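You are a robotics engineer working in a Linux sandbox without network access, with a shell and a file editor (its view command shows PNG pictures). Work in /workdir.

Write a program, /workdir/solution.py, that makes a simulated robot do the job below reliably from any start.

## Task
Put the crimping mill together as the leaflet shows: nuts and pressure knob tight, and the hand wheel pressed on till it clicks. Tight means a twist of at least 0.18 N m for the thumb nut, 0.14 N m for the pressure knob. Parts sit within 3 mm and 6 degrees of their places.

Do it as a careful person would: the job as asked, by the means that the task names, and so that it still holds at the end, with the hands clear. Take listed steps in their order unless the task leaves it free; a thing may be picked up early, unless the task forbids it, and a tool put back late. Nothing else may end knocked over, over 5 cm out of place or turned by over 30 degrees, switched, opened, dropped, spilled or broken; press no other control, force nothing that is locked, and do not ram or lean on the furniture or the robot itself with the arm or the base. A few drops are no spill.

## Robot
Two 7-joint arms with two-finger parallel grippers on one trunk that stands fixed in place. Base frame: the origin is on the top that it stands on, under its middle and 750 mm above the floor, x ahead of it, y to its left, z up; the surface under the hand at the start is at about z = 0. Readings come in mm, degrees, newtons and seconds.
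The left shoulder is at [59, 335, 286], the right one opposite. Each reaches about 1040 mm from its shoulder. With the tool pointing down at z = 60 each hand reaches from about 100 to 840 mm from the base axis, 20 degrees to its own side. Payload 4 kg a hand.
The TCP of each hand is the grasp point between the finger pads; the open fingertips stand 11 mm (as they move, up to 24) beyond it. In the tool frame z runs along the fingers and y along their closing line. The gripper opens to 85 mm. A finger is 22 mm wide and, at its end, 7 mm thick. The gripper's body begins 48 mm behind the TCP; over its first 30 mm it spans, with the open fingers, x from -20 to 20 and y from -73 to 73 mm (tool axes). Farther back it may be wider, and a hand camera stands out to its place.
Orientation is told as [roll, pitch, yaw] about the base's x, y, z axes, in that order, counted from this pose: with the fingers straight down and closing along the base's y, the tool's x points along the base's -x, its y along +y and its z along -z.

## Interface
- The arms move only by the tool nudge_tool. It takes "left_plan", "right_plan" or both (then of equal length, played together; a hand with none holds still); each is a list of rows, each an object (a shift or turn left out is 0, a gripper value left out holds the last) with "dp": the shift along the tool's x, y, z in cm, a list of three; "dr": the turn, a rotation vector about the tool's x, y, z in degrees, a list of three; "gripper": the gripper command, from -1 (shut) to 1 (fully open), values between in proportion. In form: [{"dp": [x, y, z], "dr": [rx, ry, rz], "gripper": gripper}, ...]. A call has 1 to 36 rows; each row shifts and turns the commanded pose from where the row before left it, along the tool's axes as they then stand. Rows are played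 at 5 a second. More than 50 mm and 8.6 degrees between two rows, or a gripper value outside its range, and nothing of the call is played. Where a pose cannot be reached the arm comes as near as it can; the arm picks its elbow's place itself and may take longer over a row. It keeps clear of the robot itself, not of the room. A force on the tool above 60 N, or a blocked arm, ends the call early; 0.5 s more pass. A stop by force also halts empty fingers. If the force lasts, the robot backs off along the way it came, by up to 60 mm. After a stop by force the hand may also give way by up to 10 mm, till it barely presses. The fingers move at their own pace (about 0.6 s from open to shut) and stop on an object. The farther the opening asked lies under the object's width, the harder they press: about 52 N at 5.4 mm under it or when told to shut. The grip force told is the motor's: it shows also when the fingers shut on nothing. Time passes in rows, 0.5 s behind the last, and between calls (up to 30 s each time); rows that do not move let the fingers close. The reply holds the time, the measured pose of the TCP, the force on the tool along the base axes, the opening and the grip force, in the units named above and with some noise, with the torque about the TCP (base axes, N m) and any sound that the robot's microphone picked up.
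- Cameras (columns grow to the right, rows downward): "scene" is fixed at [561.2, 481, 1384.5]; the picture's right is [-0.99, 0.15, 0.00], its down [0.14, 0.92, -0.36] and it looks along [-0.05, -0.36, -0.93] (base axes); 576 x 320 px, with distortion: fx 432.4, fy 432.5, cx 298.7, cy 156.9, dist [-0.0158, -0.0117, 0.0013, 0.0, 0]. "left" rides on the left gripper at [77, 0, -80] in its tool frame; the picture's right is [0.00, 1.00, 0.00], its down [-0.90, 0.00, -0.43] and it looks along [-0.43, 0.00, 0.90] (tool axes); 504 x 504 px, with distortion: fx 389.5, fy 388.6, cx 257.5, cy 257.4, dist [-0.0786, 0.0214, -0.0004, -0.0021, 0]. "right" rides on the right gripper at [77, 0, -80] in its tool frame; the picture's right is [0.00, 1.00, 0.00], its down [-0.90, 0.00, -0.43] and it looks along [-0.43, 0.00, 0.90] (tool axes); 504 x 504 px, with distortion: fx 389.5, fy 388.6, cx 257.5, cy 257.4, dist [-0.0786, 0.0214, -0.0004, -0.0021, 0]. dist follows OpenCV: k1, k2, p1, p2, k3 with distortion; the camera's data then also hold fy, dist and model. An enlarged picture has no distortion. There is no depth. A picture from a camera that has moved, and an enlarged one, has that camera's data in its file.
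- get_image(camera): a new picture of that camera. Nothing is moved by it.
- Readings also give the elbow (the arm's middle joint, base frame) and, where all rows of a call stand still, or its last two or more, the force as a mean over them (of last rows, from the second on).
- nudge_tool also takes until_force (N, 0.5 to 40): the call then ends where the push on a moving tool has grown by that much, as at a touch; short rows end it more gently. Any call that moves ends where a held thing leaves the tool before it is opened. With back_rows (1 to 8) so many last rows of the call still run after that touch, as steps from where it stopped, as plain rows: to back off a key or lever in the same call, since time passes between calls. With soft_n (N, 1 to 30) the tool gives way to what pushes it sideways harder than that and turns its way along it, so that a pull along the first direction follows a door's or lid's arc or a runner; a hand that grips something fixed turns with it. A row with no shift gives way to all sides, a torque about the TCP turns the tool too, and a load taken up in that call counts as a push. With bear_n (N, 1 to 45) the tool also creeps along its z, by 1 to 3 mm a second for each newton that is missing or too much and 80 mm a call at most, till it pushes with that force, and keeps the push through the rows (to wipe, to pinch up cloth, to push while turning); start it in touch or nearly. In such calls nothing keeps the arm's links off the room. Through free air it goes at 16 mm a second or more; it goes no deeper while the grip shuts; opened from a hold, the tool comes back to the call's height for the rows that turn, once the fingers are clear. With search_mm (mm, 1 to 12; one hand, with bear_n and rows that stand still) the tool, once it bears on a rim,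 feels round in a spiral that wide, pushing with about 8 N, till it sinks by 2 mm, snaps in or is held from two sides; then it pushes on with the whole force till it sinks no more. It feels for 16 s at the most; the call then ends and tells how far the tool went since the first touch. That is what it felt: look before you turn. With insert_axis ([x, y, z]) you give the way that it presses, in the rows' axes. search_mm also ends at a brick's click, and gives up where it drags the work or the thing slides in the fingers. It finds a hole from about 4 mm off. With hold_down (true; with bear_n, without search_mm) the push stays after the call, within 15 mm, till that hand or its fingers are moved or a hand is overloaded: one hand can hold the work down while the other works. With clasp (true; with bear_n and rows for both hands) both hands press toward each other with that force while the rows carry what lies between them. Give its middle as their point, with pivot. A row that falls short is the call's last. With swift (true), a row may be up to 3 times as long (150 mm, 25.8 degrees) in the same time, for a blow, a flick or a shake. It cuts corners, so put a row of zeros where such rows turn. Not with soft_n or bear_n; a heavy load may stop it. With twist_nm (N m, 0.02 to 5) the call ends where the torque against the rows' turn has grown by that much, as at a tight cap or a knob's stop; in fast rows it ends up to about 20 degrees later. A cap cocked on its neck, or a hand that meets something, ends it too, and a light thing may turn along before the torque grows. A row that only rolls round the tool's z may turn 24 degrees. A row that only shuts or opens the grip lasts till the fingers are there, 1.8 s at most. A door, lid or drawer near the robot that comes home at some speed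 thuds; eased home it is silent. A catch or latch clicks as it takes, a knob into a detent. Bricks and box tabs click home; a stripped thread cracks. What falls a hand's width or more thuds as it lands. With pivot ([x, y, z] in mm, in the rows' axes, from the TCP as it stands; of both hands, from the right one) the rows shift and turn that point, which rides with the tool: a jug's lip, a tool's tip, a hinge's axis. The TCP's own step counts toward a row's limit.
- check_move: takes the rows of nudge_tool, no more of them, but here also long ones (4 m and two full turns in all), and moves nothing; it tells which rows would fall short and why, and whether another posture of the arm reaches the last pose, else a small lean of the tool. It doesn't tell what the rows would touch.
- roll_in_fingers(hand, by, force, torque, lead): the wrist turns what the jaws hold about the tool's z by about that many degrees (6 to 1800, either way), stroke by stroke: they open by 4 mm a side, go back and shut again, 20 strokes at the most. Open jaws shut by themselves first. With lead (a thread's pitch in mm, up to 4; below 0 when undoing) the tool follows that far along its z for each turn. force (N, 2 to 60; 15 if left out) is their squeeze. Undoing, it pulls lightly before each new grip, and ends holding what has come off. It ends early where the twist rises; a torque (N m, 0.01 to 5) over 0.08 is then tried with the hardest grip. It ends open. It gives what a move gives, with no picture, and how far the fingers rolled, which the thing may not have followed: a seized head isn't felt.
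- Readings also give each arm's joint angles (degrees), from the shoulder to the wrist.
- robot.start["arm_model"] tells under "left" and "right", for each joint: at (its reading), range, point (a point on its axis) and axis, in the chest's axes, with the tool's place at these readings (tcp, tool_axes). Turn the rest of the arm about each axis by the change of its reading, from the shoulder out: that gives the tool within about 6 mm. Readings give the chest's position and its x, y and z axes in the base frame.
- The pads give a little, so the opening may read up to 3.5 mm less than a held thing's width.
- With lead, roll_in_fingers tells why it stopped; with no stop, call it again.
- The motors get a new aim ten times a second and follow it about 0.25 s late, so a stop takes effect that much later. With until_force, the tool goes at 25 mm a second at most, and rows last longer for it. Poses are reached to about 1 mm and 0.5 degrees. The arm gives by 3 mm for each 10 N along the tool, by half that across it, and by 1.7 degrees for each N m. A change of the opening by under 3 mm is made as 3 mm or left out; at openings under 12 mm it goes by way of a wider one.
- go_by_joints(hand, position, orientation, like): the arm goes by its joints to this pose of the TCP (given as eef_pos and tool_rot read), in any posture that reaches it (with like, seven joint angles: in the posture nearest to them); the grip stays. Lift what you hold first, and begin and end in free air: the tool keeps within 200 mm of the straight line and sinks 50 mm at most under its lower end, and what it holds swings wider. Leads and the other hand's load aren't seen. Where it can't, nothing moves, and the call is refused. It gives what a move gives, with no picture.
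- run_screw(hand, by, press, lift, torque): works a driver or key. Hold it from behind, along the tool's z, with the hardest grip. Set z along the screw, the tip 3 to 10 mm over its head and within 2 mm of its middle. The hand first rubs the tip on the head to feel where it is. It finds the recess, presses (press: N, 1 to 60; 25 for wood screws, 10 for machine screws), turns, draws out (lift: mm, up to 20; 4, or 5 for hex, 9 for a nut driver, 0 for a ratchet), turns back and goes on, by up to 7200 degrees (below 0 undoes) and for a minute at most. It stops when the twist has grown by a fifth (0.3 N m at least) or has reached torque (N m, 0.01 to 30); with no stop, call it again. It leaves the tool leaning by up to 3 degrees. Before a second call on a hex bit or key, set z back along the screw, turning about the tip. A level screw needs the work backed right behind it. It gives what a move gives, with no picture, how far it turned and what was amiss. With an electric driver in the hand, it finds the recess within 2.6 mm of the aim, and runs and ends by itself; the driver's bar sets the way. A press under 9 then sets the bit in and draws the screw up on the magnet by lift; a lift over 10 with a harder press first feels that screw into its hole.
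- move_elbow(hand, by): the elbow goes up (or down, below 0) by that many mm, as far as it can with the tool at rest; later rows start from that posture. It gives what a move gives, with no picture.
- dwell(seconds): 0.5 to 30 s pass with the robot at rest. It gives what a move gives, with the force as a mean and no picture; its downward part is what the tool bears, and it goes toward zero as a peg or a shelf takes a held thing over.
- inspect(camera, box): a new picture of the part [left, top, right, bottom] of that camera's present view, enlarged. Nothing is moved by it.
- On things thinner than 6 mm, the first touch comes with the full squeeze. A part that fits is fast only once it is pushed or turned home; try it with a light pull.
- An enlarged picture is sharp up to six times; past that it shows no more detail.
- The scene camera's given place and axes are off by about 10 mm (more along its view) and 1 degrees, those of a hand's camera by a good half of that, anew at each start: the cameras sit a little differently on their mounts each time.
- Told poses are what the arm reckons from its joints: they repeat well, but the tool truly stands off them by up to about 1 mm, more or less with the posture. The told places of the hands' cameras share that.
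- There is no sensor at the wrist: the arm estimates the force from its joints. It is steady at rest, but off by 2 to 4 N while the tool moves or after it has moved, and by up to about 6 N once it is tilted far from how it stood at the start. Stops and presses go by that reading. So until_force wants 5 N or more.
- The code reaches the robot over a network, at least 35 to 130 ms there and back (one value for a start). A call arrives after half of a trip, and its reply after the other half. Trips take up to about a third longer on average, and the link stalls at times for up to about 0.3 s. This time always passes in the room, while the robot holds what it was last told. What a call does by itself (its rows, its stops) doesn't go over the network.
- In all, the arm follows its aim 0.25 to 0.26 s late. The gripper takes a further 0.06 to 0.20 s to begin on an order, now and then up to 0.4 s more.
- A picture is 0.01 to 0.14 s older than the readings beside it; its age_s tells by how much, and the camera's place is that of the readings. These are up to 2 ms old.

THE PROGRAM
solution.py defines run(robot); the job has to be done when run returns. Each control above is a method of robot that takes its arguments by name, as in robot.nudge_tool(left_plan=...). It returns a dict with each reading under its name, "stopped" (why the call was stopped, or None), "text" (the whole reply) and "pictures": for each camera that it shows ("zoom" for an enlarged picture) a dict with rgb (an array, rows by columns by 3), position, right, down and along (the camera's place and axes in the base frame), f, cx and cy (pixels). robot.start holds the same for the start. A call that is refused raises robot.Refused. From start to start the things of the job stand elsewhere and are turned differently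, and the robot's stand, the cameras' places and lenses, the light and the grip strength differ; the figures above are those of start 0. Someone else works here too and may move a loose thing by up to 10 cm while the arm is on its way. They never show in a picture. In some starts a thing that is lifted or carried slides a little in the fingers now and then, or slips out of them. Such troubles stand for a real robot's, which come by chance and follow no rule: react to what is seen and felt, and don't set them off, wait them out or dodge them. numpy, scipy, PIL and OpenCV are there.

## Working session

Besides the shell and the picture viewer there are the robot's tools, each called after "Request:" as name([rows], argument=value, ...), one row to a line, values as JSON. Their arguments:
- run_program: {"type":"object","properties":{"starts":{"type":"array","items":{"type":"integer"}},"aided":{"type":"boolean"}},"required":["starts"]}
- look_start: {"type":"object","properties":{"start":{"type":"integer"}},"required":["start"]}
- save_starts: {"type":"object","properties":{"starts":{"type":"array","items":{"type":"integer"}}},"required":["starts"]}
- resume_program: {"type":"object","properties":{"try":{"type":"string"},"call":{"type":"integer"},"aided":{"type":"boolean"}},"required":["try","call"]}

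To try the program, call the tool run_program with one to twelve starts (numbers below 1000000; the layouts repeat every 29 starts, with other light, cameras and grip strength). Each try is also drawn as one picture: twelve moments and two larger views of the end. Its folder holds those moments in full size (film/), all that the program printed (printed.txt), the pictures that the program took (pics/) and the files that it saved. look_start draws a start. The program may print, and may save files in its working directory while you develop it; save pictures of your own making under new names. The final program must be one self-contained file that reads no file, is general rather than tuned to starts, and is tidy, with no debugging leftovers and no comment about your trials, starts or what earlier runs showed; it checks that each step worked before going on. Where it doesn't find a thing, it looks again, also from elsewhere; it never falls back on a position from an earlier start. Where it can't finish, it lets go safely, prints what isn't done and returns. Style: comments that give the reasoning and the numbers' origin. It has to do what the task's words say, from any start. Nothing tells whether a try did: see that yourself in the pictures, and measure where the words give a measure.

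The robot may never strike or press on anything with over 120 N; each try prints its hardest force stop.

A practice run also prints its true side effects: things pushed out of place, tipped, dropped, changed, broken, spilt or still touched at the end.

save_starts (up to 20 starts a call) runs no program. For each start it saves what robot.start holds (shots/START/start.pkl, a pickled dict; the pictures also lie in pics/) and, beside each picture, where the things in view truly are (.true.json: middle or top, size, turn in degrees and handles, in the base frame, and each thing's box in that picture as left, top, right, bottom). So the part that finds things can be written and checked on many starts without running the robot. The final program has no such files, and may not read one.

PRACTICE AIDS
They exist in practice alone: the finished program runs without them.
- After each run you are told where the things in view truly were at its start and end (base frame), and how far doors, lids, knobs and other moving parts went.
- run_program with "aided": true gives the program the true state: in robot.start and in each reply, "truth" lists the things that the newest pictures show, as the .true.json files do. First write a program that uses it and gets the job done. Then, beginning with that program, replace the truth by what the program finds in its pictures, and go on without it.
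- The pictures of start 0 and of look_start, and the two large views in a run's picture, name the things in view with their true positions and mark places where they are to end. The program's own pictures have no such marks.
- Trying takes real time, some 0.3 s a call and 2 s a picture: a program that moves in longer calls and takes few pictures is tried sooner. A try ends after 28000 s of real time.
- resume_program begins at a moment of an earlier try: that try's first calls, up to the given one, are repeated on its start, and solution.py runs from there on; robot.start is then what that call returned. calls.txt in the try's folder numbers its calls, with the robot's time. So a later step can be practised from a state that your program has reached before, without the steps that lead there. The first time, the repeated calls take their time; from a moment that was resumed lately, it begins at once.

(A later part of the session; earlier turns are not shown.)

```bash
cd /workdir/runs/027_start3; sed -n 405,600p log.txt | cut -c1-260
```

```text
   frame True sup 0.99 n 274 moved [ 0.07  0.01 -0.21  0.02  0.    0.06]
      #379 t=594.3 real=1.4 nudge_ r n=2  p=[543.0, -119.9, 133.1] r=[0.1, -0.1, -112.8] F=[0.9, -0.2, -1.5] M=[0.13, 0.22, -0.02] w=56.1 g=50.9 
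   load True firm 0.79 n 276 slid 0.78 moved [ 0.    0.05 -0.01 -0.03  0.01 -0.01]
   frame True sup 0.99 n 274 moved [ 0.01  0.    0.17  0.   -0.    0.02]
      #382 t=597.0 real=4.0 nudge_ r n=8 {'until_force': 8} p=[543.6, -119.8, 107.6] r=[0.0, 0.0, -112.3] F=[2.7, -1.2, 0.2] M=[0.2, 0.66, 0.05] w=56.1 g=50.4 
   inserted [ 0.24  0.12  0.07  0.04 -0.04  0.11]
      #383 t=598.1 real=1.9 nudge_ r n=1  p=[543.6, -119.9, 107.6] r=[0.0, 0.0, -112.3] F=[2.2, -1.2, -0.4] M=[0.31, 0.41, 0.02] w=60.5 g=0.0 
      #384 t=599.3 real=0.9 nudge_ r n=1  p=[543.6, -119.9, 107.6] r=[0.0, 0.0, -112.3] F=[2.2, -1.2, -0.4] M=[0.31, 0.41, 0.02] w=85.3 g=0.1 
   frame True sup 0.89 n 314 moved [-0.04  0.05  0.1  -0.05  0.04 -0.03]
   seat yoke off [-0.13  0.33  0.03  0.31  0.33  0.19] [(0.78, 312, 93.6), (0.83, 312, 93.8), (0.49, 294, 98.8), (0.34, 282, 104.8), (0.28, 290, 110.5), (0.23, 288, 111.5), (0.21, 284, 114.6), (0.21, 280, 116.4)]
== thumb nut at call 386 t 599.3 real 849 cpu 163
      #387 t=605.4 real=4.1 nudge_ r n=18  p=[418.5, -595.6, 365.7] r=[0.0, -0.2, 143.8] F=[0.8, 0.0, 0.1] M=[0.07, 0.23, -0.14] w=85.3 g=0.0 
      #388 t=606.2 real=0.8 move_e r n=0 {'by': 300} p=[418.6, -595.2, 365.7] r=[0.0, -0.1, 143.9] F=[0.8, 0.0, 0.2] M=[0.07, 0.23, -0.14] w=85.3 g=0.0 ['right hand out of reach, approached as far as the arm can: row 1']
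      #389 t=609.5 real=2.6 nudge_ l n=13  p=[469.5, 328.2, 85.7] r=[-0.1, 0.0, -150.0] F=[-0.1, 0.1, 1.0] M=[-0.06, -0.12, 0.03] w=85.3 g=0.1 
      #391 t=610.8 real=1.0 nudge_ l n=3  p=[521.7, 358.4, 75.5] r=[-0.1, 0.0, -150.0] F=[1.6, 1.1, 0.2] M=[-0.27, 0.19, 0.03] w=85.3 g=0.0 
   read thumb nut merit 0.64 at [521.9 357.1   7.9] tilt 6 moved [ -0.5   -1.88  -0.13  -6.24   0.78 -33.02]
   plan thumb nut  left cost 0.4 drop 0.0 tilt 6 lean 0 hold 1.00
      #393 t=613.4 real=1.7 nudge_ l n=1  p=[521.5, 358.3, 75.6] r=[-0.1, 0.0, -150.0] F=[1.6, 1.1, 0.2] M=[-0.28, 0.19, 0.03] w=34.4 g=0.0 
      #394 t=614.5 real=0.8 nudge_ l n=2  p=[521.5, 361.6, 68.0] r=[3.7, -4.4, -153.0] F=[1.1, 1.1, 0.8] M=[-0.09, 0.09, 0.09] w=34.4 g=0.2 
      #395 t=616.9 real=1.9 nudge_ l n=9 {'until_force': 8} p=[522.4, 359.7, 28.8] r=[3.7, -4.4, -153.4] F=[1.3, -0.5, -0.2] M=[-0.04, 0.11, 0.09] w=34.4 g=0.1 
      #396 t=618.0 real=1.3 nudge_ l n=1  p=[523.6, 359.6, 29.3] r=[3.7, -4.4, -153.4] F=[2.0, -0.3, 0.6] M=[0.0, 0.14, 0.12] w=23.9 g=50.8 
      #397 t=619.8 real=2.7 nudge_ l n=6  p=[521.7, 361.4, 68.1] r=[3.7, -4.4, -153.4] F=[0.4, 1.7, -0.4] M=[-0.27, 0.23, 0.03] w=23.9 g=51.0 
      #398 t=623.5 real=5.2 nudge_ l n=15  p=[585.8, -70.7, 150.8] r=[0.3, 0.1, 157.5] F=[1.0, 0.8, -0.5] M=[-0.16, 0.28, 0.12] w=23.9 g=50.2 
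   load True firm 0.81 n 194 slid 0.90 moved [-0.6   0.09  0.51  0.26  3.27  0.  ]
   frame True sup 0.81 n 279 moved [ 0.6  -0.86  0.44  0.05  0.03 -0.28]
      #401 t=624.8 real=1.6 nudge_ l n=2  p=[586.4, -71.9, 145.6] r=[0.3, -3.0, 157.5] F=[0.5, -0.3, -0.4] M=[-0.06, 0.03, 0.2] w=23.9 g=50.3 
   load True firm 0.84 n 195 slid 0.84 moved [-0.    0.02  0.04  0.2   0.09 -0.01]
   frame True sup 0.80 n 261 moved [-0.12  0.16 -0.06  0.02  0.02  0.06]
      #404 t=627.0 real=4.7 nudge_ l n=6 {'until_force': 8} p=[585.4, -71.8, 132.5] r=[0.4, -3.0, 157.5] F=[-2.3, 1.8, 5.5] M=[-0.04, 0.17, 0.21] w=23.9 g=51.2 
   inserted [-0.03 -0.5   4.98  0.15 -0.1   0.19]
      #405 t=628.9 real=3.7 nudge_ l n=1  p=[585.3, -71.8, 132.5] r=[0.3, -3.0, 157.5] F=[1.2, 0.1, -0.7] M=[-0.1, 0.12, 0.2] w=29.6 g=0.1 
      #406 t=630.3 real=1.0 nudge_ l n=1  p=[585.3, -71.8, 132.5] r=[0.3, -3.0, 157.5] F=[1.1, 0.0, -0.7] M=[-0.08, 0.11, 0.2] w=85.3 g=0.0 
      #407 t=632.0 real=1.2 nudge_ l n=3  p=[586.1, -71.4, 172.3] r=[0.0, -0.2, 157.2] F=[1.4, 1.0, -0.3] M=[-0.09, 0.06, 0.11] w=85.3 g=0.1 
      #408 t=632.9 real=0.7 move_e l n=0 {'by': 300} p=[586.1, -71.5, 172.0] r=[0.0, -0.2, 157.2] F=[1.4, 1.0, -0.2] M=[-0.1, 0.05, 0.1] w=85.3 g=0.0 ['left hand out of reach, approached as far as the arm can: row 1']
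      #409 t=633.9 real=0.8 nudge_ l n=2  p=[584.4, -71.4, 176.8] r=[0.0, -0.2, 157.2] F=[1.1, 0.9, -0.1] M=[-0.16, 0.17, 0.02] w=85.3 g=0.2 
   frame True sup 0.89 n 316 moved [ 0.04 -0.15  0.01 -0.04 -0.04  0.03]
      #411 t=635.2 real=1.0 nudge_ l n=1  p=[584.5, -71.9, 176.9] r=[-0.2, 0.2, 157.2] F=[1.5, 0.8, 0.6] M=[-0.11, 0.26, 0.02] w=34.4 g=0.1 
      #412 t=636.3 real=1.0 nudge_ l n=2  p=[584.8, -71.7, 170.8] r=[-0.2, 0.2, 157.2] F=[1.2, 1.2, 0.1] M=[-0.18, 0.2, 0.04] w=34.4 g=0.0 
      #413 t=638.7 real=2.0 nudge_ l n=9 {'until_force': 8} p=[584.4, -71.8, 132.5] r=[-0.2, 0.2, 157.2] F=[1.5, 1.4, 1.2] M=[-0.26, 0.14, 0.14] w=34.4 g=0.0 
      #414 t=639.7 real=3.1 nudge_ l n=1  p=[584.9, -71.8, 131.1] r=[0.0, -0.2, 157.2] F=[1.5, 1.4, 1.5] M=[-0.34, 0.07, 0.25] w=23.5 g=50.5 
      #415 t=645.2 real=21.7 nudge_ l n=12 {'bear_n': 6, 'twist_nm': 0.38} p=[584.4, -71.6, 130.6] r=[0.0, 0.0, -2.6] F=[0.7, 1.6, 4.6] M=[0.05, 0.22, 0.25] w=23.5 g=50.7 
      #416 t=688.5 real=81.4 roll_i l n=0 {'by': 540, 'force': 15, 'torque': 0.38, 'lead': 1.0} p=[584.5, -71.5, 129.8] r=[0.0, 0.5, -2.6] F=[0.7, 1.1, 0.9] M=[-0.1, 0.03, 0.11] w=35.7 g=0.2 ['fingers rolled: 540.0', 'strokes: 4']
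      #417 t=732.4 real=90.8 roll_i l n=0 {'by': 540, 'force': 15, 'torque': 0.38, 'lead': 1.0} p=[583.7, -71.9, 128.7] r=[0.5, 0.2, -2.4] F=[1.3, 0.8, -0.3] M=[-0.14, 0.07, 0.17] w=35.7 g=0.0 ['fingers rolled: 540.0', 'strokes: 4']
      #418 t=775.6 real=93.6 roll_i l n=0 {'by': 540, 'force': 15, 'torque': 0.38, 'lead': 1.0} p=[585.2, -72.0, 127.5] r=[0.6, 0.2, -2.9] F=[0.7, 0.0, 0.5] M=[-0.04, 0.16, 0.0] w=35.7 g=0.2 ['fingers rolled: 540.0', 'strokes: 4']
      #419 t=822.6 real=99.3 roll_i l n=0 {'by': 540, 'force': 15, 'torque': 0.38, 'lead': 1.0} p=[584.7, -71.7, 127.1] r=[-0.2, -1.0, 132.6] F=[0.8, 1.2, -0.6] M=[-0.15, 0.17, 0.09] w=35.7 g=0.0 ['fingers rolled: 402.0', 'strokes: 5', 'stopped: the twist at t
      #420 t=823.4 real=0.9 nudge_ l n=1  p=[584.7, -71.7, 127.1] r=[-0.2, -1.0, 132.6] F=[0.9, 1.2, -0.6] M=[-0.16, 0.19, 0.1] w=35.7 g=0.1 
      #421 t=824.6 real=0.9 nudge_ l n=1  p=[584.7, -71.7, 127.1] r=[-0.2, -1.0, 132.6] F=[0.9, 1.2, -0.6] M=[-0.14, 0.18, 0.09] w=84.8 g=0.0 
   frame True sup 0.79 n 245 moved [ 0.14  0.22  0.22  0.01  0.02 -0.09]
   seat thumb nut off [-0.04 -0.   -0.15 -0.24  0.05  0.  ] [(0.85, 266, 98.0), (0.86, 266, 98.2), (0.28, 266, 106.1), (0.24, 266, 107.7), (0.11, 266, 112.0)]
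== thumb nut at call 423 t 824.6 real 1289 cpu 168
      #424 t=829.3 real=3.3 nudge_ l n=15  p=[580.0, 344.5, 90.5] r=[-0.4, 0.0, 135.2] F=[0.3, 1.2, 0.6] M=[-0.1, -0.01, 0.15] w=84.8 g=0.0 
      #426 t=830.6 real=1.0 nudge_ l n=3  p=[624.8, 302.1, 81.3] r=[-0.4, -0.1, 135.1] F=[1.4, 1.2, -0.7] M=[-0.25, 0.18, 0.06] w=84.8 g=0.1 
   read thumb nut merit 0.71 at [624.  301.8  12.6] tilt 0 moved [-0.14 -0.35 -0.4  -0.09  0.58 -0.  ]
   plan thumb nut  left cost 0.3 drop 0.0 tilt 0 lean 0 hold 1.00
      #428 t=833.1 real=1.6 nudge_ l n=1  p=[624.8, 302.2, 81.3] r=[-0.4, 0.0, 135.2] F=[1.2, 1.2, -0.7] M=[-0.25, 0.16, 0.06] w=34.4 g=0.2 
      #429 t=834.2 real=0.7 nudge_ l n=2  p=[624.5, 300.9, 75.9] r=[0.0, -0.4, 135.2] F=[0.9, 1.3, 0.3] M=[-0.24, 0.2, 0.18] w=34.4 g=0.1 
      #430 t=836.6 real=1.7 nudge_ l n=9 {'until_force': 8} p=[624.4, 301.5, 37.2] r=[0.0, -0.4, 134.7] F=[0.9, 0.5, -0.6] M=[-0.01, 0.03, 0.28] w=34.4 g=0.1 
      #431 t=837.7 real=1.2 nudge_ l n=1  p=[624.5, 301.5, 37.4] r=[0.0, -0.4, 134.7] F=[1.1, 0.7, -0.4] M=[-0.01, 0.05, 0.28] w=23.5 g=51.2 
      #432 t=839.5 real=2.1 nudge_ l n=6  p=[624.3, 302.1, 75.8] r=[0.1, -0.5, 134.7] F=[0.8, 0.8, -0.6] M=[-0.19, 0.09, 0.09] w=23.5 g=50.9 
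      #433 t=843.5 real=5.9 nudge_ l n=17  p=[502.1, -167.4, 153.8] r=[0.1, -0.2, 142.4] F=[1.0, 1.1, 0.2] M=[-0.27, 0.08, 0.09] w=23.5 g=50.8 
   load True firm 0.89 n 195 slid 0.89 moved [-0.42 -0.09 -0.14  0.05  0.68 -0.  ]
   frame True sup 0.93 n 229 moved [-0.04  0.08 -0.27 -0.02 -0.05  0.16]
      #436 t=844.8 real=1.5 nudge_ l n=2  p=[502.5, -167.2, 148.2] r=[0.1, -0.8, 142.4] F=[0.7, 0.9, 0.1] M=[0.01, 0.05, 0.29] w=23.5 g=50.7 
   load True firm 0.92 n 194 slid 0.92 moved [ 0.02  0.07 -0.01  0.05 -0.06 -0.  ]
   frame True sup 0.96 n 217 moved [ 0.2  -0.02 -0.09  0.01  0.04  0.  ]
      #439 t=847.0 real=5.0 nudge_ l n=6 {'until_force': 8} p=[502.3, -167.5, 135.9] r=[0.0, -0.8, 142.4] F=[0.2, 3.3, 6.0] M=[-0.12, 0.27, 0.25] w=23.5 g=50.5 
   inserted [-0.18  0.13  6.    0.15  0.06 -0.03]
      #440 t=852.7 real=20.9 nudge_ l n=12 {'bear_n': 6, 'twist_nm': 0.38} p=[501.7, -167.2, 135.3] r=[0.3, 0.4, -17.4] F=[-3.0, 1.4, 5.1] M=[0.09, -0.02, 0.35] w=23.5 g=50.9 
      #441 t=896.2 real=91.2 roll_i l n=0 {'by': 540, 'force': 15, 'torque': 0.38, 'lead': 1.0} p=[502.6, -167.7, 134.4] r=[0.9, 0.4, -17.4] F=[0.1, 0.9, -0.9] M=[-0.15, 0.07, 0.27] w=35.7 g=0.1 ['fingers rolled: 540.0', 'strokes: 4']
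      #442 t=940.3 real=95.3 roll_i l n=0 {'by': 540, 'force': 15, 'torque': 0.38, 'lead': 1.0} p=[502.7, -167.1, 133.0] r=[0.7, -0.2, -17.7] F=[0.2, -0.3, -0.1] M=[0.05, 0.09, 0.12] w=35.7 g=0.2 ['fingers rolled: 540.0', 'strokes: 4']
      #443 t=984.5 real=102.6 roll_i l n=0 {'by': 540, 'force': 15, 'torque': 0.38, 'lead': 1.0} p=[501.6, -166.8, 130.9] r=[0.7, -0.6, -18.0] F=[-0.1, 1.6, -0.6] M=[-0.39, -0.16, 0.13] w=35.7 g=0.1 ['fingers rolled: 540.0', 'strokes: 4']
      #444 t=1032.4 real=108.2 roll_i l n=0 {'by': 540, 'force': 15, 'torque': 0.38, 'lead': 1.0} p=[501.5, -167.4, 129.6] r=[-1.1, -0.3, 120.1] F=[0.4, 0.9, -0.8] M=[-0.07, 0.11, 0.27] w=35.7 g=0.0 ['fingers rolled: 390.0', 'strokes: 5', 'stopped: the twist a
      #445 t=1033.2 real=0.6 nudge_ l n=1  p=[501.5, -167.4, 129.6] r=[-1.1, -0.3, 120.1] F=[0.4, 0.9, -0.8] M=[-0.06, 0.1, 0.27] w=35.7 g=0.0 
      #446 t=1034.5 real=1.1 nudge_ l n=1  p=[501.5, -167.4, 129.6] r=[-1.1, -0.3, 120.1] F=[0.4, 0.9, -0.8] M=[-0.07, 0.1, 0.25] w=84.8 g=0.1 
   frame True sup 0.90 n 325 moved [-0.   -0.12  0.49 -0.05  0.02 -0.07]
   seat thumb nut off [-0.04 -0.19 -0.19 -0.9   0.43 -0.  ] [(0.82, 266, 98.0), (0.82, 266, 98.3), (0.27, 268, 106.2), (0.23, 268, 108.1), (0.18, 268, 110.1)]
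== pressure knob at call 448 t 1034.5 real 1740 cpu 171
      #449 t=1039.7 real=4.2 nudge_ l n=17  p=[541.5, 367.5, 109.3] r=[-0.6, -2.2, 119.9] F=[0.9, 0.5, 0.6] M=[0.01, 0.01, 0.09] w=84.8 g=0.1 
      #451 t=1041.0 real=0.9 nudge_ l n=3  p=[571.4, 315.4, 97.7] r=[-0.2, -2.3, 119.9] F=[-0.2, 0.4, -0.8] M=[-0.01, -0.05, 0.22] w=84.8 g=0.0 
   read pressure knob merit 0.50 at [571.3 316.2  23. ] tilt 0 moved [ 0.21 -0.93 -1.93 -2.08 -0.8   0.01]
!! Trying again: the pressure knob isn't seen where it lay.
      #453 t=1043.1 real=1.5 nudge_ l n=1  p=[571.5, 315.3, 97.8] r=[-0.2, -2.2, 119.9] F=[-0.2, 0.4, -0.8] M=[-0.01, -0.06, 0.21] w=84.8 g=0.1 
      #454 t=1043.9 real=0.6 nudge_ r n=1  p=[418.9, -595.0, 365.6] r=[0.0, -0.1, 143.9] F=[0.8, 0.2, -0.5] M=[0.07, 0.18, -0.17] w=85.3 g=0.0 
      #455 t=1047.5 real=2.8 nudge_ l n=15  p=[418.2, 595.3, 364.6] r=[0.1, 0.2, -144.0] F=[0.8, 1.6, 0.1] M=[-0.22, 0.05, 0.22] w=84.8 g=0.1 
      #456 t=1048.4 real=0.8 move_e l n=0 {'by': 300} p=[418.3, 595.4, 364.5] r=[0.1, 0.2, -144.1] F=[0.8, 1.6, 0.0] M=[-0.24, 0.06, 0.2] w=84.8 g=0.0 ['left hand out of reach, approached as far as the arm can: row 1']
      #457 t=1052.7 real=3.7 nudge_ r n=17  p=[506.8, -70.9, 310.3] r=[2.6, 30.1, 140.5] F=[0.2, -2.1, -0.8] M=[0.26, -0.1, 0.2] w=85.3 g=0.0 
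   frame True sup 0.95 n 119 moved [-0.87  0.58 -0.1   0.06 -0.05  0.19]
== pressure knob at call 458 t 1052.7 real 1758 cpu 173
      #459 t=1057.2 real=3.3 nudge_ r n=17  p=[419.7, -596.1, 365.9] r=[0.0, 0.0, 144.1] F=[1.9, -0.5, -0.8] M=[0.17, 0.36, -0.16] w=85.3 g=0.0 
      #460 t=1058.1 real=0.8 move_e r n=0 {'by': 300} p=[419.7, -596.3, 365.9] r=[0.1, 0.0, 144.1] F=[2.1, -0.4, -0.7] M=[0.16, 0.38, -0.17] w=85.3 g=0.0 ['right hand out of reach, approached as far as the arm can: row 1']
      #461 t=1061.4 real=2.4 nudge_ l n=13  p=[536.5, 267.0, 312.4] r=[-2.6, 29.8, -140.4] F=[0.3, 0.2, -1.2] M=[0.01, -0.02, 0.19] w=84.8 g=0.1 
      #466 t=1063.8 real=1.6 nudge_ l n=6  p=[543.9, 406.7, 303.3] r=[13.0, 7.5, -119.2] F=[1.3, 0.3, -0.7] M=[0.13, 0.09, 0.11] w=84.8 g=0.0 
   read pressure knob merit 0.81 at [571.  316.2  26. ] tilt 1
   read pressure knob merit 0.81 at [571.  316.2  26. ] tilt 1
   read pressure knob merit 0.80 at [571.  316.2  26. ] tilt 1
   sought pressure knob
      #471 t=1074.6 real=7.6 nudge_ l n=9  p=[540.4, 265.1, 107.7] r=[-0.5, -0.5, -120.2] F=[0.8, 0.2, 0.1] M=[-0.03, 0.07, 0.26] w=84.8 g=0.0 
      #473 t=1075.9 real=1.0 nudge_ l n=3  p=[571.4, 317.3, 97.8] r=[-0.4, -0.7, -119.8] F=[0.7, 1.3, -0.5] M=[-0.14, 0.02, 0.17] w=84.8 g=0.0 
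   read pressure knob merit 0.52 at [571.5 315.3  22.8] tilt 0 moved [ 0.68 -0.8  -3.16  0.41 -0.63  0.01]
   plan pressure knob  left cost 0.2 drop 0.0 tilt 0 lean 0 hold 1.00
      #475 t=1078.8 real=2.2 nudge_ l n=1  p=[571.0, 317.3, 97.5] r=[-0.4, -0.7, -119.8] F=[0.6, 1.2, -0.6] M=[-0.15, 0.08, 0.21] w=42.8 g=0.0 
      #476 t=1079.9 real=0.9 nudge_ l n=2  p=[570.5, 316.1, 89.4] r=[-0.3, 0.0, -119.8] F=[1.4, 0.3, -0.7] M=[-0.1, 0.17, 0.2] w=42.8 g=0.2 
      #477 t=1082.4 real=1.9 nudge_ l n=9 {'until_force': 8} p=[570.6, 316.1, 48.6] r=[-0.3, -0.1, -119.8] F=[1.8, 0.5, 0.9] M=[-0.09, 0.19, 0.22] w=42.8 g=0.0 
      #478 t=1084.0 real=1.7 nudge_ l n=1  p=[570.5, 316.0, 49.0] r=[-0.2, 0.0, -119.8] F=[1.9, 1.0, 0.4] M=[-0.28, 0.36, 0.17] w=33.6 g=51.1 
      #479 t=1086.0 real=2.2 nudge_ l n=7  p=[570.6, 315.9, 89.4] r=[-0.3, 0.0, -119.8] F=[1.3, -0.6, -0.9] M=[0.13, 0.23, 0.11] w=33.6 g=50.9 
      #480 t=1090.0 real=4.7 nudge_ l n=16  p=[542.5, -118.2, 153.2] r=[0.2, -0.1, 157.5] F=[1.0, 1.3, -0.4] M=[-0.21, 0.14, 0.14] w=33.6 g=51.0 
   load True firm 0.67 n 304 slid 0.68 moved [-0.29  0.13 -0.38  0.01  0.02  0.  ]
   frame True sup 0.97 n 239 moved [ 0.84 -0.59 -0.44 -0.    0.01 -0.14]
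      #483 t=1091.8 real=1.8 nudge_ l n=2  p=[543.6, -119.3, 145.5] r=[-0.1, 0.2, 157.5] F=[1.4, 0.6, -0.7] M=[-0.05, 0.13, 0.19] w=33.6 g=50.3 
   load True firm 0.67 n 305 slid 0.67 moved [ 0.05  0.07 -0.01  0.    0.09  0.  ]
   frame True sup 0.95 n 247 moved [-0.23  0.08  0.06 -0.01  0.    0.01]
      #486 t=1094.4 real=4.0 nudge_ l n=6 {'until_force': 8} p=[543.0, -119.3, 136.7] r=[0.0, 0.2, 157.6] F=[0.1, 0.5, -0.6] M=[-0.11, 0.12, 0.18] w=33.6 g=50.6 ["stopped in row 5 (left hand): the force on the tool changed by as much as was asked; the commande
   inserted [-0.13 -0.15  6.48  0.28 -0.15  0.18]
      #487 t=1099.9 real=17.9 nudge_ l n=12 {'bear_n': 6, 'twist_nm': 0.31} p=[543.1, -119.4, 136.2] r=[0.2, 0.0, -2.8] F=[-0.9, 1.8, 4.6] M=[-0.08, 0.03, 0.17] w=33.6 g=50.7 
      #488 t=1145.6 real=97.2 roll_i l n=0 {'by': 540, 'force': 15, 'torque': 0.31, 'lead': 1.25} p=[543.2, -119.7, 134.7] r=[0.3, 0.3, -2.5] F=[-0.3, 0.2, -0.7] M=[-0.05, 0.01, 0.11] w=50.0 g=0.1 ['fingers rolled: 540.0', 'strokes: 4']
      #489 t=1191.2 real=93.9 roll_i l n=0 {'by': 540, 'force': 15, 'torque': 0.31, 'lead': 1.25} p=[542.9, -119.8, 133.2] r=[0.2, -0.3, -2.2] F=[0.7, 0.2, -0.3] M=[-0.04, 0.14, 0.17] w=48.7 g=0.1 ['fingers rolled: 540.0', 'strokes: 4']
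      #490 t=1218.3 real=54.6 roll_i l n=0 {'by': 540, 'force': 15, 'torque': 0.31, 'lead': 1.25} p=[543.2, -119.6, 133.4] r=[0.0, -0.2, 30.4] F=[0.8, -0.8, -0.3] M=[0.18, 0.1, 0.16] w=50.0 g=0.0 ['fingers rolled: 172.0', 'strokes: 3', 'stopped: the twist at t
      #491 t=1219.1 real=0.6 nudge_ l n=1  p=[543.2, -119.6, 133.3] r=[0.0, -0.2, 30.4] F=[0.7, -0.9, -0.2] M=[0.19, 0.09, 0.17] w=50.0 g=0.1 
      #492 t=1220.3 real=0.9 nudge_ l n=1  p=[543.2, -119.6, 133.3] r=[0.0, -0.2, 30.4] F=[0.7, -0.8, -0.3] M=[0.18, 0.09, 0.16] w=84.8 g=0.1 
   frame True sup 0.79 n 112 moved [ 0.33 -0.22  0.09 -0.01 -0.01 -0.12]
   seat pressure knob off [-0.27 -0.25  1.21 -0.78  0.44 -0.  ] [(0.66, 300, 88.7), (0.66, 300, 88.9), (0.25, 300, 92.7), (0.13, 300, 97.3), (0.28, 312, 100.7)]
== hand wheel at call 494 t 1220.3 real 2080 cpu 186
      #495 t=1229.0 real=7.4 nudge_ l n=36  p=[434.4, 171.3, 116.0] r=[4.8, -7.2, -124.8] F=[-0.1, 0.4, -0.1] M=[-0.14, -0.14, 0.15] w=84.8 g=0.1 
      #496 t=1230.8 real=1.6 nudge_ l n=6  p=[419.1, 211.8, 113.7] r=[0.2, -10.0, -91.4] F=[1.2, 0.2, 0.5] M=[0.03, 0.13, 0.04] w=84.8 g=0.1 
      #498 t=1232.0 real=1.2 nudge_ l n=3  p=[420.7, 272.0, 92.9] r=[0.2, -10.0, -91.5] F=[0.4, 1.2, -0.1] M=[-0.19, 0.06, 0.15] w=84.8 g=0.1 
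   read hand wheel merit 0.53 at [421.9 276.6  31.8] tilt 5 moved [-0.19  0.04 -0.33  4.46 -0.55  0.6 ]
   plan hand wheel  left cost 2.0 drop 0.0 tilt 11 lean 31 hold 1.00
      #500 t=1234.4 real=1.8 nudge_ l n=1  p=[420.7, 271.8, 92.7] r=[-0.3, -10.0, -91.4] F=[0.3, 0.9, 0.0] M=[-0.15, -0.18, 0.03] w=54.8 g=0.2 
      #501 t=1235.5 real=0.8 nudge_ l n=2  p=[425.4, 271.9, 87.2] r=[-4.6, -10.7, -89.8] F=[0.2, 0.1, 0.6] M=[-0.1, 0.02, 0.21] w=54.8 g=0.0 
      #502 t=1237.8 real=1.8 nudge_ l n=9 {'until_force': 8} p=[422.1, 271.1, 47.9] r=[-4.6, -10.7, -89.8] F=[0.5, 0.8, -1.0] M=[-0.09, -0.01, 0.12] w=54.8 g=0.1 
      #503 t=1239.3 real=1.9 nudge_ l n=1  p=[422.2, 270.9, 48.0] r=[-4.6, -10.5, -89.8] F=[0.1, 0.3, -1.1] M=[0.09, 0.12, 0.22] w=46.0 g=50.9 
      #504 t=1241.1 real=2.5 nudge_ l n=6  p=[426.3, 271.5, 88.2] r=[-4.6, -10.5, -89.9] F=[1.0, 1.4, 0.7] M=[-0.15, 0.23, 0.11] w=46.0 g=50.4 
      #505 t=1249.0 real=11.4 nudge_ l n=36  p=[492.6, -217.5, 47.1] r=[-30.3, -8.7, 72.3] F=[-1.0, 3.0, -1.3] M=[-0.4, -0.41, -0.16] w=46.0 g=50.9 
   load True firm 0.68 n 442 slid 0.68 moved [-0.5   0.03 -0.26  0.23 -0.54  0.21]
   frame True sup 0.87 n 62 moved [-0.35  0.   -0.12  0.02  0.   -0.13]
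      #508 t=1251.1 real=2.2 nudge_ l n=2  p=[495.4, -212.3, 47.2] r=[-30.0, -8.0, 72.3] F=[-1.0, 1.5, -2.3] M=[-0.38, -0.44, 0.12] w=46.0 g=50.2 
   load True firm 0.66 n 442 slid 0.65 moved [-0.04  0.03  0.02 -0.02  0.17 -0.01]
   frame True sup 0.88 n 68 moved [-0.04  0.2  -0.08  0.    0.    0.06]
      #511 t=1254.0 real=6.0 nudge_ l n=6 {'until_force': 8} p=[501.5, -196.7, 47.5] r=[-30.0, -8.0, 72.3] F=[-1.3, 0.0, -1.2] M=[-0.41, -0.24, -0.06] w=46.0 g=50.6 
   inserted [ 0.39 -0.04 -0.65 -0.15 -0.19 -0.15]
      #512 t=1255.6 real=7.1 nudge_ r n=1  p=[419.8, -596.2, 365.8] r=[0.1, 0.0, 144.1] F=[1.8, -0.2, -0.6] M=[0.13, 0.31, -0.19] w=6.7 g=0.0 
      #513 t=1260.6 real=20.1 nudge_ r n=22  p=[556.3, -58.2, 128.3] r=[0.0, -12.0, -113.0] F=[0.1, -0.9, -0.5] M=[0.17, 0.03, -0.11] w=6.7 g=0.0 
      #514 t=1263.7 real=18.1 nudge_ r n=12 {'bear_n': 28, 'hold_down': True} p=[557.2, -59.2, 123.9] r=[0.5, -10.8, -113.1] F=[1.6, -0.9, -0.1] M=[0.26, 0.25, -0.08] w=5.7 g=0.2 ['stops so far: 1, the hardest at 60 N', 'stopped in row 12 (right hand): the for
      #515 t=1264.8 real=7.3 nudge_ l n=3  p=[501.4, -196.2, 47.6] r=[-30.0, -7.9, 72.1] F=[-2.3, -2.6, -1.2] M=[-0.44, -0.25, -0.08] w=46.0 g=50.5 ['stops so far: 1, the hardest at 60 N']
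      #516 t=1266.0 real=9.1 nudge_ l n=3  p=[500.7, -196.1, 48.3] r=[-30.1, -7.6, 71.8] F=[-3.2, -6.1, -2.0] M=[-0.37, -0.34, 0.0] w=46.0 g=50.6 ['stops so far: 1, the hardest at 60 N']
      #517 t=1267.2 real=8.7 nudge_ l n=3  p=[500.7, -195.8, 48.5] r=[-30.1, -7.3, 71.5] F=[-4.1, -9.6, -2.5] M=[-0.43, -0.32, -0.02] w=46.0 g=50.9 ['stops so far: 1, the hardest at 60 N']
      #518 t=1268.4 real=8.8 nudge_ l n=3  p=[500.8, -195.2, 48.8] r=[-30.1, -7.0, 71.3] F=[-4.0, -12.7, -3.8] M=[-0.49, -0.46, -0.22] w=46.0 g=50.5 ['stops so far: 1, the hardest at 60 N']
      #519 t=1269.6 real=9.6 nudge_ l n=3  p=[500.4, -193.7, 48.8] r=[-30.1, -6.8, 71.0] F=[-6.4, -14.0, -3.5] M=[-0.55, -0.37, -0.13] w=46.0 g=50.6 ['stops so far: 1, the hardest at 60 N']
      #520 t=1270.8 real=9.7 nudge_ l n=3  p=[501.1, -190.1, 48.7] r=[-30.1, -6.8, 70.9] F=[-7.4, -14.1, -3.5] M=[-0.51, -0.29, -0.13] w=46.0 g=50.9 ['stops so far: 1, the hardest at 60 N']
      #521 t=1271.9 real=9.1 nudge_ l n=3  p=[506.9, -180.3, 48.2] r=[-30.0, -7.3, 71.5] F=[-4.9, -7.5, -2.2] M=[-0.6, -0.36, -0.11] w=46.0 g=50.5 ['stops so far: 1, the hardest at 60 N']
      #522 t=1273.1 real=8.2 nudge_ l n=3  p=[506.7, -180.0, 48.5] r=[-30.1, -7.1, 71.3] F=[-5.9, -10.5, -2.5] M=[-0.64, -0.24, -0.16] w=46.0 g=50.3 ['stops so far: 1, the hardest at 60 N']
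      #523 t=1274.3 real=9.3 nudge_ l n=3  p=[506.3, -179.6, 48.9] r=[-30.1, -6.7, 71.0] F=[-6.6, -15.0, -3.8] M=[-0.64, -0.38, -0.01] w=46.0 g=50.1 ['stops so far: 1, the hardest at 60 N']
      #524 t=1275.4 real=9.3 nudge_ l n=3  p=[507.2, -180.3, 47.8] r=[-30.0, -7.4, 71.6] F=[-4.1, -7.3, -2.3] M=[-0.4, -0.49, -0.17] w=46.0 g=50.1 ['stops so far: 1, the hardest at 60 N']
      #525 t=1276.6 real=7.9 nudge_ l n=3  p=[508.0, -181.0, 47.9] r=[-30.0, -7.7, 71.9] F=[-2.0, -2.5, -2.6] M=[-0.55, -0.34, -0.07] w=46.0 g=49.8 ['stops so far: 1, the hardest at 60 N']
      #526 t=1277.8 real=7.2 nudge_ l n=3  p=[508.3, -181.2, 47.6] r=[-30.1, -7.8, 72.1] F=[-1.2, -1.2, -2.0] M=[-0.5, -0.36, -0.18] w=46.0 g=50.8 ['stops so far: 1, the hardest at 60 N']
      #527 t=1279.4 real=6.8 nudge_ r n=5  p=[557.1, -59.7, 174.3] r=[0.5, -10.9, -113.1] F=[1.8, 0.0, -1.1] M=[0.17, 0.32, -0.26] w=5.7 g=0.0 ['stops so far: 1, the hardest at 60 N']
      #528 t=1284.2 real=22.4 nudge_ r n=21  p=[419.5, -596.2, 365.3] r=[0.1, 0.2, 143.8] F=[2.1, -2.2, -0.4] M=[0.49, 0.4, -0.08] w=5.7 g=0.2 ['stops so far: 1, the hardest at 60 N']
      #529 t=1285.1 real=3.6 move_e r n=0 {'by': 300} p=[419.7, -595.7, 365.4] r=[0.2, 0.2, 143.9] F=[2.1, -2.1, -0.5] M=[0.5, 0.4, -0.09] w=5.7 g=0.0 ['right hand out of reach, approached as far as the arm can: row 1', 'stops so far: 1, the hardest at 60 N']
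      #530 t=1287.5 real=5.3 nudge_ l n=9  p=[493.6, -216.3, 46.9] r=[-30.0, -8.0, 72.3] F=[-0.2, 1.4, -1.8] M=[-0.25, -0.22, 0.08] w=45.6 g=50.8 ['stops so far: 1, the hardest at 60 N']
!! Trying again: the hand wheel doesn't click.
      #531 t=1295.2 real=10.3 nudge_ l n=35  p=[422.3, 271.8, 75.6] r=[-4.3, -9.6, -89.7] F=[0.6, 1.2, -1.4] M=[-0.18, 0.13, 0.14] w=45.6 g=50.2 ['stops so far: 1, the hardest at 60 N']
   load True firm 0.65 n 445 slid 0.65 moved [ 0.39 -0.1   0.07 -0.13 -1.34  0.18]
      #534 t=1298.3 real=3.6 nudge_ l n=9 {'until_force': 6} p=[422.4, 270.2, 47.7] r=[-4.2, -9.1, -89.8] F=[1.0, 0.2, 0.3] M=[0.02, -0.01, 0.09] w=45.6 g=51.2 ['stops so far: 1, the hardest at 60 N', "stopped in row 9 (left hand): the force on the tool change
      #535 t=1299.4 real=1.3 nudge_ l n=1  p=[422.3, 270.1, 47.6] r=[-4.2, -9.1, -89.8] F=[0.5, 0.0, -0.1] M=[0.01, -0.03, 0.09] w=49.6 g=0.0 ['stops so far: 1, the hardest at 60 N']
      #536 t=1300.6 real=1.0 nudge_ l n=1  p=[422.3, 270.1, 47.6] r=[-4.2, -9.1, -89.8] F=[0.6, 0.0, -0.1] M=[0.02, -0.01, 0.1] w=85.3 g=0.1 ['stops so far: 1, the hardest at 60 N']
      #537 t=1301.4 real=0.7 nudge_ l n=1  p=[422.3, 270.1, 47.6] r=[-4.2, -9.1, -89.8] F=[0.7, 0.0, -0.2] M=[0.01, 0.0, 0.09] w=85.3 g=0.1 ['stops so far: 1, the hardest at 60 N']
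      #538 t=1302.8 real=1.1 nudge_ r n=1  p=[419.4, -595.8, 365.3] r=[0.2, 0.2, 143.9] F=[2.1, -2.1, -0.6] M=[0.48, 0.41, -0.08] w=85.3 g=0.0 ['stops so far: 1, the hardest at 60 N']
      #539 t=1306.7 real=3.1 nudge_ l n=16  p=[419.4, 595.5, 365.4] r=[-0.2, -0.2, -143.8] F=[1.8, 0.1, 0.3] M=[0.01, 0.06, 0.07] w=85.3 g=0.1 ['stops so far: 1, the hardest at 60 N']
      #540 t=1307.5 real=0.7 move_e l n=0 {'by': 300} p=[419.4, 595.5, 365.5] r=[-0.2, -0.2, -143.8] F=[1.7, 0.1, 0.1] M=[0.02, 0.04, 0.07] w=85.3 g=0.1 ['left hand out of reach, approached as far as the arm can: row 1', 'stops so far: 1, the hardest at 60 N']
      #541 t=1311.7 real=3.7 nudge_ r n=17  p=[506.5, -70.6, 310.6] r=[2.5, 29.9, 140.6] F=[2.0, -1.4, 0.7] M=[0.21, 0.3, 0.07] w=85.3 g=0.1 ['stops so far: 1, the hardest at 60 N']
   frame False sup 0.42 n 119 moved [ 6.71 -1.16  0.02 -0.   -0.   -0.2 ]
   recognise frame 0.33 [554.16 -91.    -1.02]
      #543 t=1314.0 real=1.8 nudge_ l n=2  p=[420.3, 595.4, 365.6] r=[0.1, 0.2, -144.3] F=[1.9, -0.2, 0.1] M=[-0.04, 0.32, 0.15] w=85.3 g=0.0 ['stops so far: 1, the hardest at 60 N']
      #544 t=1314.9 real=0.7 move_e l n=0 {'by': 300} p=[420.3, 595.3, 365.6] r=[0.1, 0.2, -144.3] F=[1.8, -0.2, 0.1] M=[-0.04, 0.32, 0.15] w=85.3 g=0.1 ['left hand out of reach, approached as far as the arm can: row 1', 'stops so far: 1, the hardest at 60 N']
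      #545 t=1319.0 real=3.3 nudge_ r n=17  p=[419.9, -595.6, 365.9] r=[0.0, 0.3, 144.2] F=[0.7, -1.7, 1.2] M=[0.5, 0.15, -0.06] w=85.3 g=0.1 ['stops so far: 1, the hardest at 60 N']
      #546 t=1319.8 real=0.7 move_e r n=0 {'by': 300} p=[420.1, -595.1, 365.7] r=[0.1, 0.3, 144.2] F=[0.9, -1.7, 1.2] M=[0.5, 0.16, -0.06] w=85.3 g=0.0 ['right hand out of reach, approached as far as the arm can: row 1', 'stops so far: 1, the hardest at 60 N']
      #548 t=1325.2 real=4.1 nudge_ r n=21  p=[519.2, -33.3, 312.5] r=[2.9, 29.6, 140.6] F=[2.2, -1.3, 0.1] M=[0.23, 0.27, -0.07] w=85.3 g=0.1 ['stops so far: 1, the hardest at 60 N']
   frame False sup 0.38 n 248 moved [ 3.71 -1.46 -0.07  0.01 -0.   -1.19]
   recognise frame 0.37 [553.04 -99.66  15.11]
      #550 t=1327.7 real=2.1 nudge_ r n=2  p=[508.0, -24.7, 311.8] r=[2.9, 29.6, 140.6] F=[1.1, -2.2, -1.0] M=[0.46, 0.04, -0.03] w=85.3 g=0.0 ['stops so far: 1, the hardest at 60 N']
   frame True sup 0.56 n 205 moved [10.41  0.13  0.01 -0.   -0.01 -0.28]
== hand wheel at call 551 t 1327.7 real 2360 cpu 195
      #552 t=1334.0 real=5.1 nudge_ r n=21  p=[420.5, -597.0, 366.3] r=[0.1, 0.0, 143.9] F=[2.3, -0.6, -1.5] M=[0.17, 0.34, -0.07] w=85.3 g=0.1 ['stops so far: 1, the hardest at 60 N']
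      #553 t=1334.8 real=0.8 move_e r n=0 {'by': 300} p=[420.6, -596.6, 366.5] r=[0.2, 0.1, 143.9] F=[2.1, -0.6, -1.5] M=[0.16, 0.32, -0.07] w=85.3 g=0.1 ['right hand out of reach, approached as far as the arm can: row 1', 'stops so far: 1, the hardest at 60 N
      #554 t=1338.5 real=3.4 nudge_ l n=15  p=[422.8, 211.6, 114.8] r=[-4.2, -11.0, -90.1] F=[0.5, 0.6, 0.8] M=[-0.01, 0.11, 0.14] w=85.3 g=0.0 ['stops so far: 1, the hardest at 60 N']
      #556 t=1339.8 real=1.0 nudge_ l n=3  p=[423.1, 271.2, 92.5] r=[-4.2, -11.1, -90.1] F=[1.8, 0.6, -0.3] M=[0.1, 0.2, 0.03] w=85.3 g=0.1 ['stops so far: 1, the hardest at 60 N']
   read hand wheel merit 0.53 at [421.5 275.8  31.4] tilt 6 moved [-0.03  0.45  0.01  1.73 -0.35  0.04]
   plan hand wheel  left cost 2.0 drop 0.0 tilt 12 lean 31 hold 1.00
      #558 t=1342.2 real=1.7 nudge_ l n=1  p=[423.3, 271.0, 92.7] r=[-4.2, -11.0, -90.1] F=[1.8, 0.7, -0.2] M=[0.09, 0.19, 0.03] w=54.4 g=0.1 ['stops so far: 1, the hardest at 60 N']
      #559 t=1343.2 real=0.9 nudge_ l n=2  p=[427.0, 270.5, 87.2] r=[-6.2, -10.7, -89.2] F=[0.6, 0.2, 1.1] M=[-0.05, 0.18, 0.22] w=54.4 g=0.2 ['stops so far: 1, the hardest at 60 N']
      #560 t=1345.8 real=2.1 nudge_ l n=10 {'until_force': 8} p=[422.6, 269.7, 47.7] r=[-6.2, -10.7, -89.2] F=[0.5, 0.7, 1.2] M=[0.05, 0.09, 0.08] w=54.4 g=0.1 ['stops so far: 1, the hardest at 60 N']
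      #561 t=1347.5 real=2.0 nudge_ l n=1  p=[422.8, 269.7, 47.9] r=[-6.1, -10.7, -89.2] F=[0.7, 0.6, 1.3] M=[0.11, 0.13, 0.07] w=45.6 g=50.5 ['stops so far: 1, the hardest at 60 N']
      #562 t=1349.3 real=2.4 nudge_ l n=6  p=[427.1, 270.1, 87.0] r=[-6.1, -10.7, -89.2] F=[0.1, 1.6, 0.0] M=[-0.08, 0.09, -0.12] w=45.6 g=50.3 ['stops so far: 1, the hardest at 60 N']
      #563 t=1357.1 real=10.6 nudge_ l n=36  p=[488.2, -227.5, 49.1] r=[-30.5, -8.3, 72.1] F=[0.4, 2.2, -1.5] M=[-0.29, -0.26, -0.04] w=45.6 g=50.5 ['stops so far: 1, the hardest at 60 N']
   load True firm 0.65 n 462 slid 0.66 moved [ 0.15  0.06  0.22 -0.01 -0.7   0.46]
   frame False sup 0.01 n 62 moved [ 0.13  0.02 -0.02  0.    0.   -0.05]
```

```bash
cd /workdir/runs/027_start3; grep -n "#514" log.txt | cut -c1-700; sed -n 512,516p calls.txt | cut -c1-500; ls ../024*; grep -n "hold_down" -B4 -A14 ../024*/log.txt | cut -c1-330 | head -60
```

```text
547:      #514 t=1263.7 real=18.1 nudge_ r n=12 {'bear_n': 28, 'hold_down': True} p=[557.2, -59.2, 123.9] r=[0.5, -10.8, -113.1] F=[1.6, -0.9, -0.1] M=[0.26, 0.25, -0.08] w=5.7 g=0.2 ['stops so far: 1, the hardest at 60 N', 'stopped in row 12 (right hand): the force on the tool passed its limit at 60 N (the readings are from after the stop); the commanded pose is now the m']
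512 1255.6 s nudge_tool
513 1260.6 s nudge_tool
514 1263.7 s nudge_tool
515 1264.8 s nudge_tool
516 1266.0 s nudge_tool
calls.txt
film
film.png
log.txt
printed.txt
solution.py
1-   #340 t=482.6 real=6.6 nudge_ l n=1  p=[270.9, 581.4, 345.2] r=[-0.1, 0.0, -130.0] F=[-0.1, 1.1, -0.5] M=[-0.2, -0.11, 0.13] w=5.2 g=0.1  
2-   #341 t=489.1 real=25.8 nudge_ l n=29  p=[555.4, -58.5, 128.6] r=[0.0, -10.1, -112.2] F=[0.1, 2.4, 0.7] M=[-0.3, -0.03, 0.06] w=5.2 g=0.0  
3:   #342 t=492.0 real=17.5 nudge_ l n=12 {'bear_n': 28, 'hold_down': True} p=[557.3, -60.9, 122.6] r=[0.5, -9.8, -112.2] F=[-5.1, 9.3, 26.6] M=[0.03, 0.0, 0.14] w=4.8 g=2.2  
4-   #343 t=493.2 real=7.8 nudge_ r n=3  p=[521.0, -205.1, 52.5] r=[30.3, -8.5, 62.7] F=[-2.3, -7.4, 0.4] M=[-0.03, 0.34, 0.17] w=42.8 g=50.5  
5-   #344 t=494.4 real=8.5 nudge_ r n=3  p=[521.2, -204.7, 52.5] r=[30.4, -8.1, 62.7] F=[-3.9, -12.1, 0.9] M=[-0.07, 0.47, 0.31] w=42.8 g=50.7  
6-   #345 t=495.6 real=8.8 nudge_ r n=3  p=[521.4, -204.2, 52.5] r=[30.4, -7.7, 62.6] F=[-5.6, -15.6, 0.6] M=[-0.31, 0.53, 0.41] w=42.8 g=50.7  
7-   #346 t=496.7 real=8.7 nudge_ r n=3  p=[521.6, -202.9, 52.3] r=[30.5, -7.5, 62.9] F=[-9.3, -20.7, 2.5] M=[-0.15, 0.49, 0.44] w=42.8 g=50.4  ['heard: snap']
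8-   #347 t=497.9 real=7.7 nudge_ r n=3  p=[522.0, -202.7, 52.2] r=[30.6, -7.1, 62.9] F=[-13.2, -25.7, 4.4] M=[-0.21, 0.5, 0.44] w=42.8 g=50.5  
9-   #348 t=499.1 real=7.4 nudge_ r n=3  p=[522.5, -202.3, 52.2] r=[30.5, -6.6, 63.3] F=[-15.8, -26.1, 5.5] M=[-0.2, 0.67, 0.46] w=42.8 g=50.1  
10-   #349 t=500.3 real=7.5 nudge_ r n=3  p=[522.8, -201.5, 52.0] r=[30.4, -6.2, 63.7] F=[-16.4, -26.3, 7.6] M=[-0.3, 0.75, 0.47] w=42.8 g=50.3  
11-   #350 t=501.5 real=8.4 nudge_ r n=3  p=[521.7, -201.5, 52.2] r=[30.3, -7.8, 62.6] F=[-2.8, -7.8, 0.0] M=[-0.47, 0.44, 0.24] w=42.8 g=50.0  
12-   #351 t=502.6 real=7.4 nudge_ r n=3  p=[521.8, -201.7, 52.2] r=[30.2, -8.2, 62.5] F=[-0.2, -1.1, -1.6] M=[-0.43, 0.37, 0.14] w=42.4 g=49.7  
13-   #352 t=503.9 real=6.6 nudge_ r n=1  p=[522.3, -200.7, 53.4] r=[30.0, -9.0, 62.6] F=[1.8, 1.3, -0.2] M=[-0.05, 0.4, 0.13] w=59.2 g=0.1  
14-   #353 t=505.1 real=3.4 nudge_ l n=3  p=[557.1, -55.1, 149.2] r=[0.1, -10.0, -112.6] F=[0.2, 1.3, -0.4] M=[-0.16, -0.09, 0.15] w=5.2 g=0.0  
```

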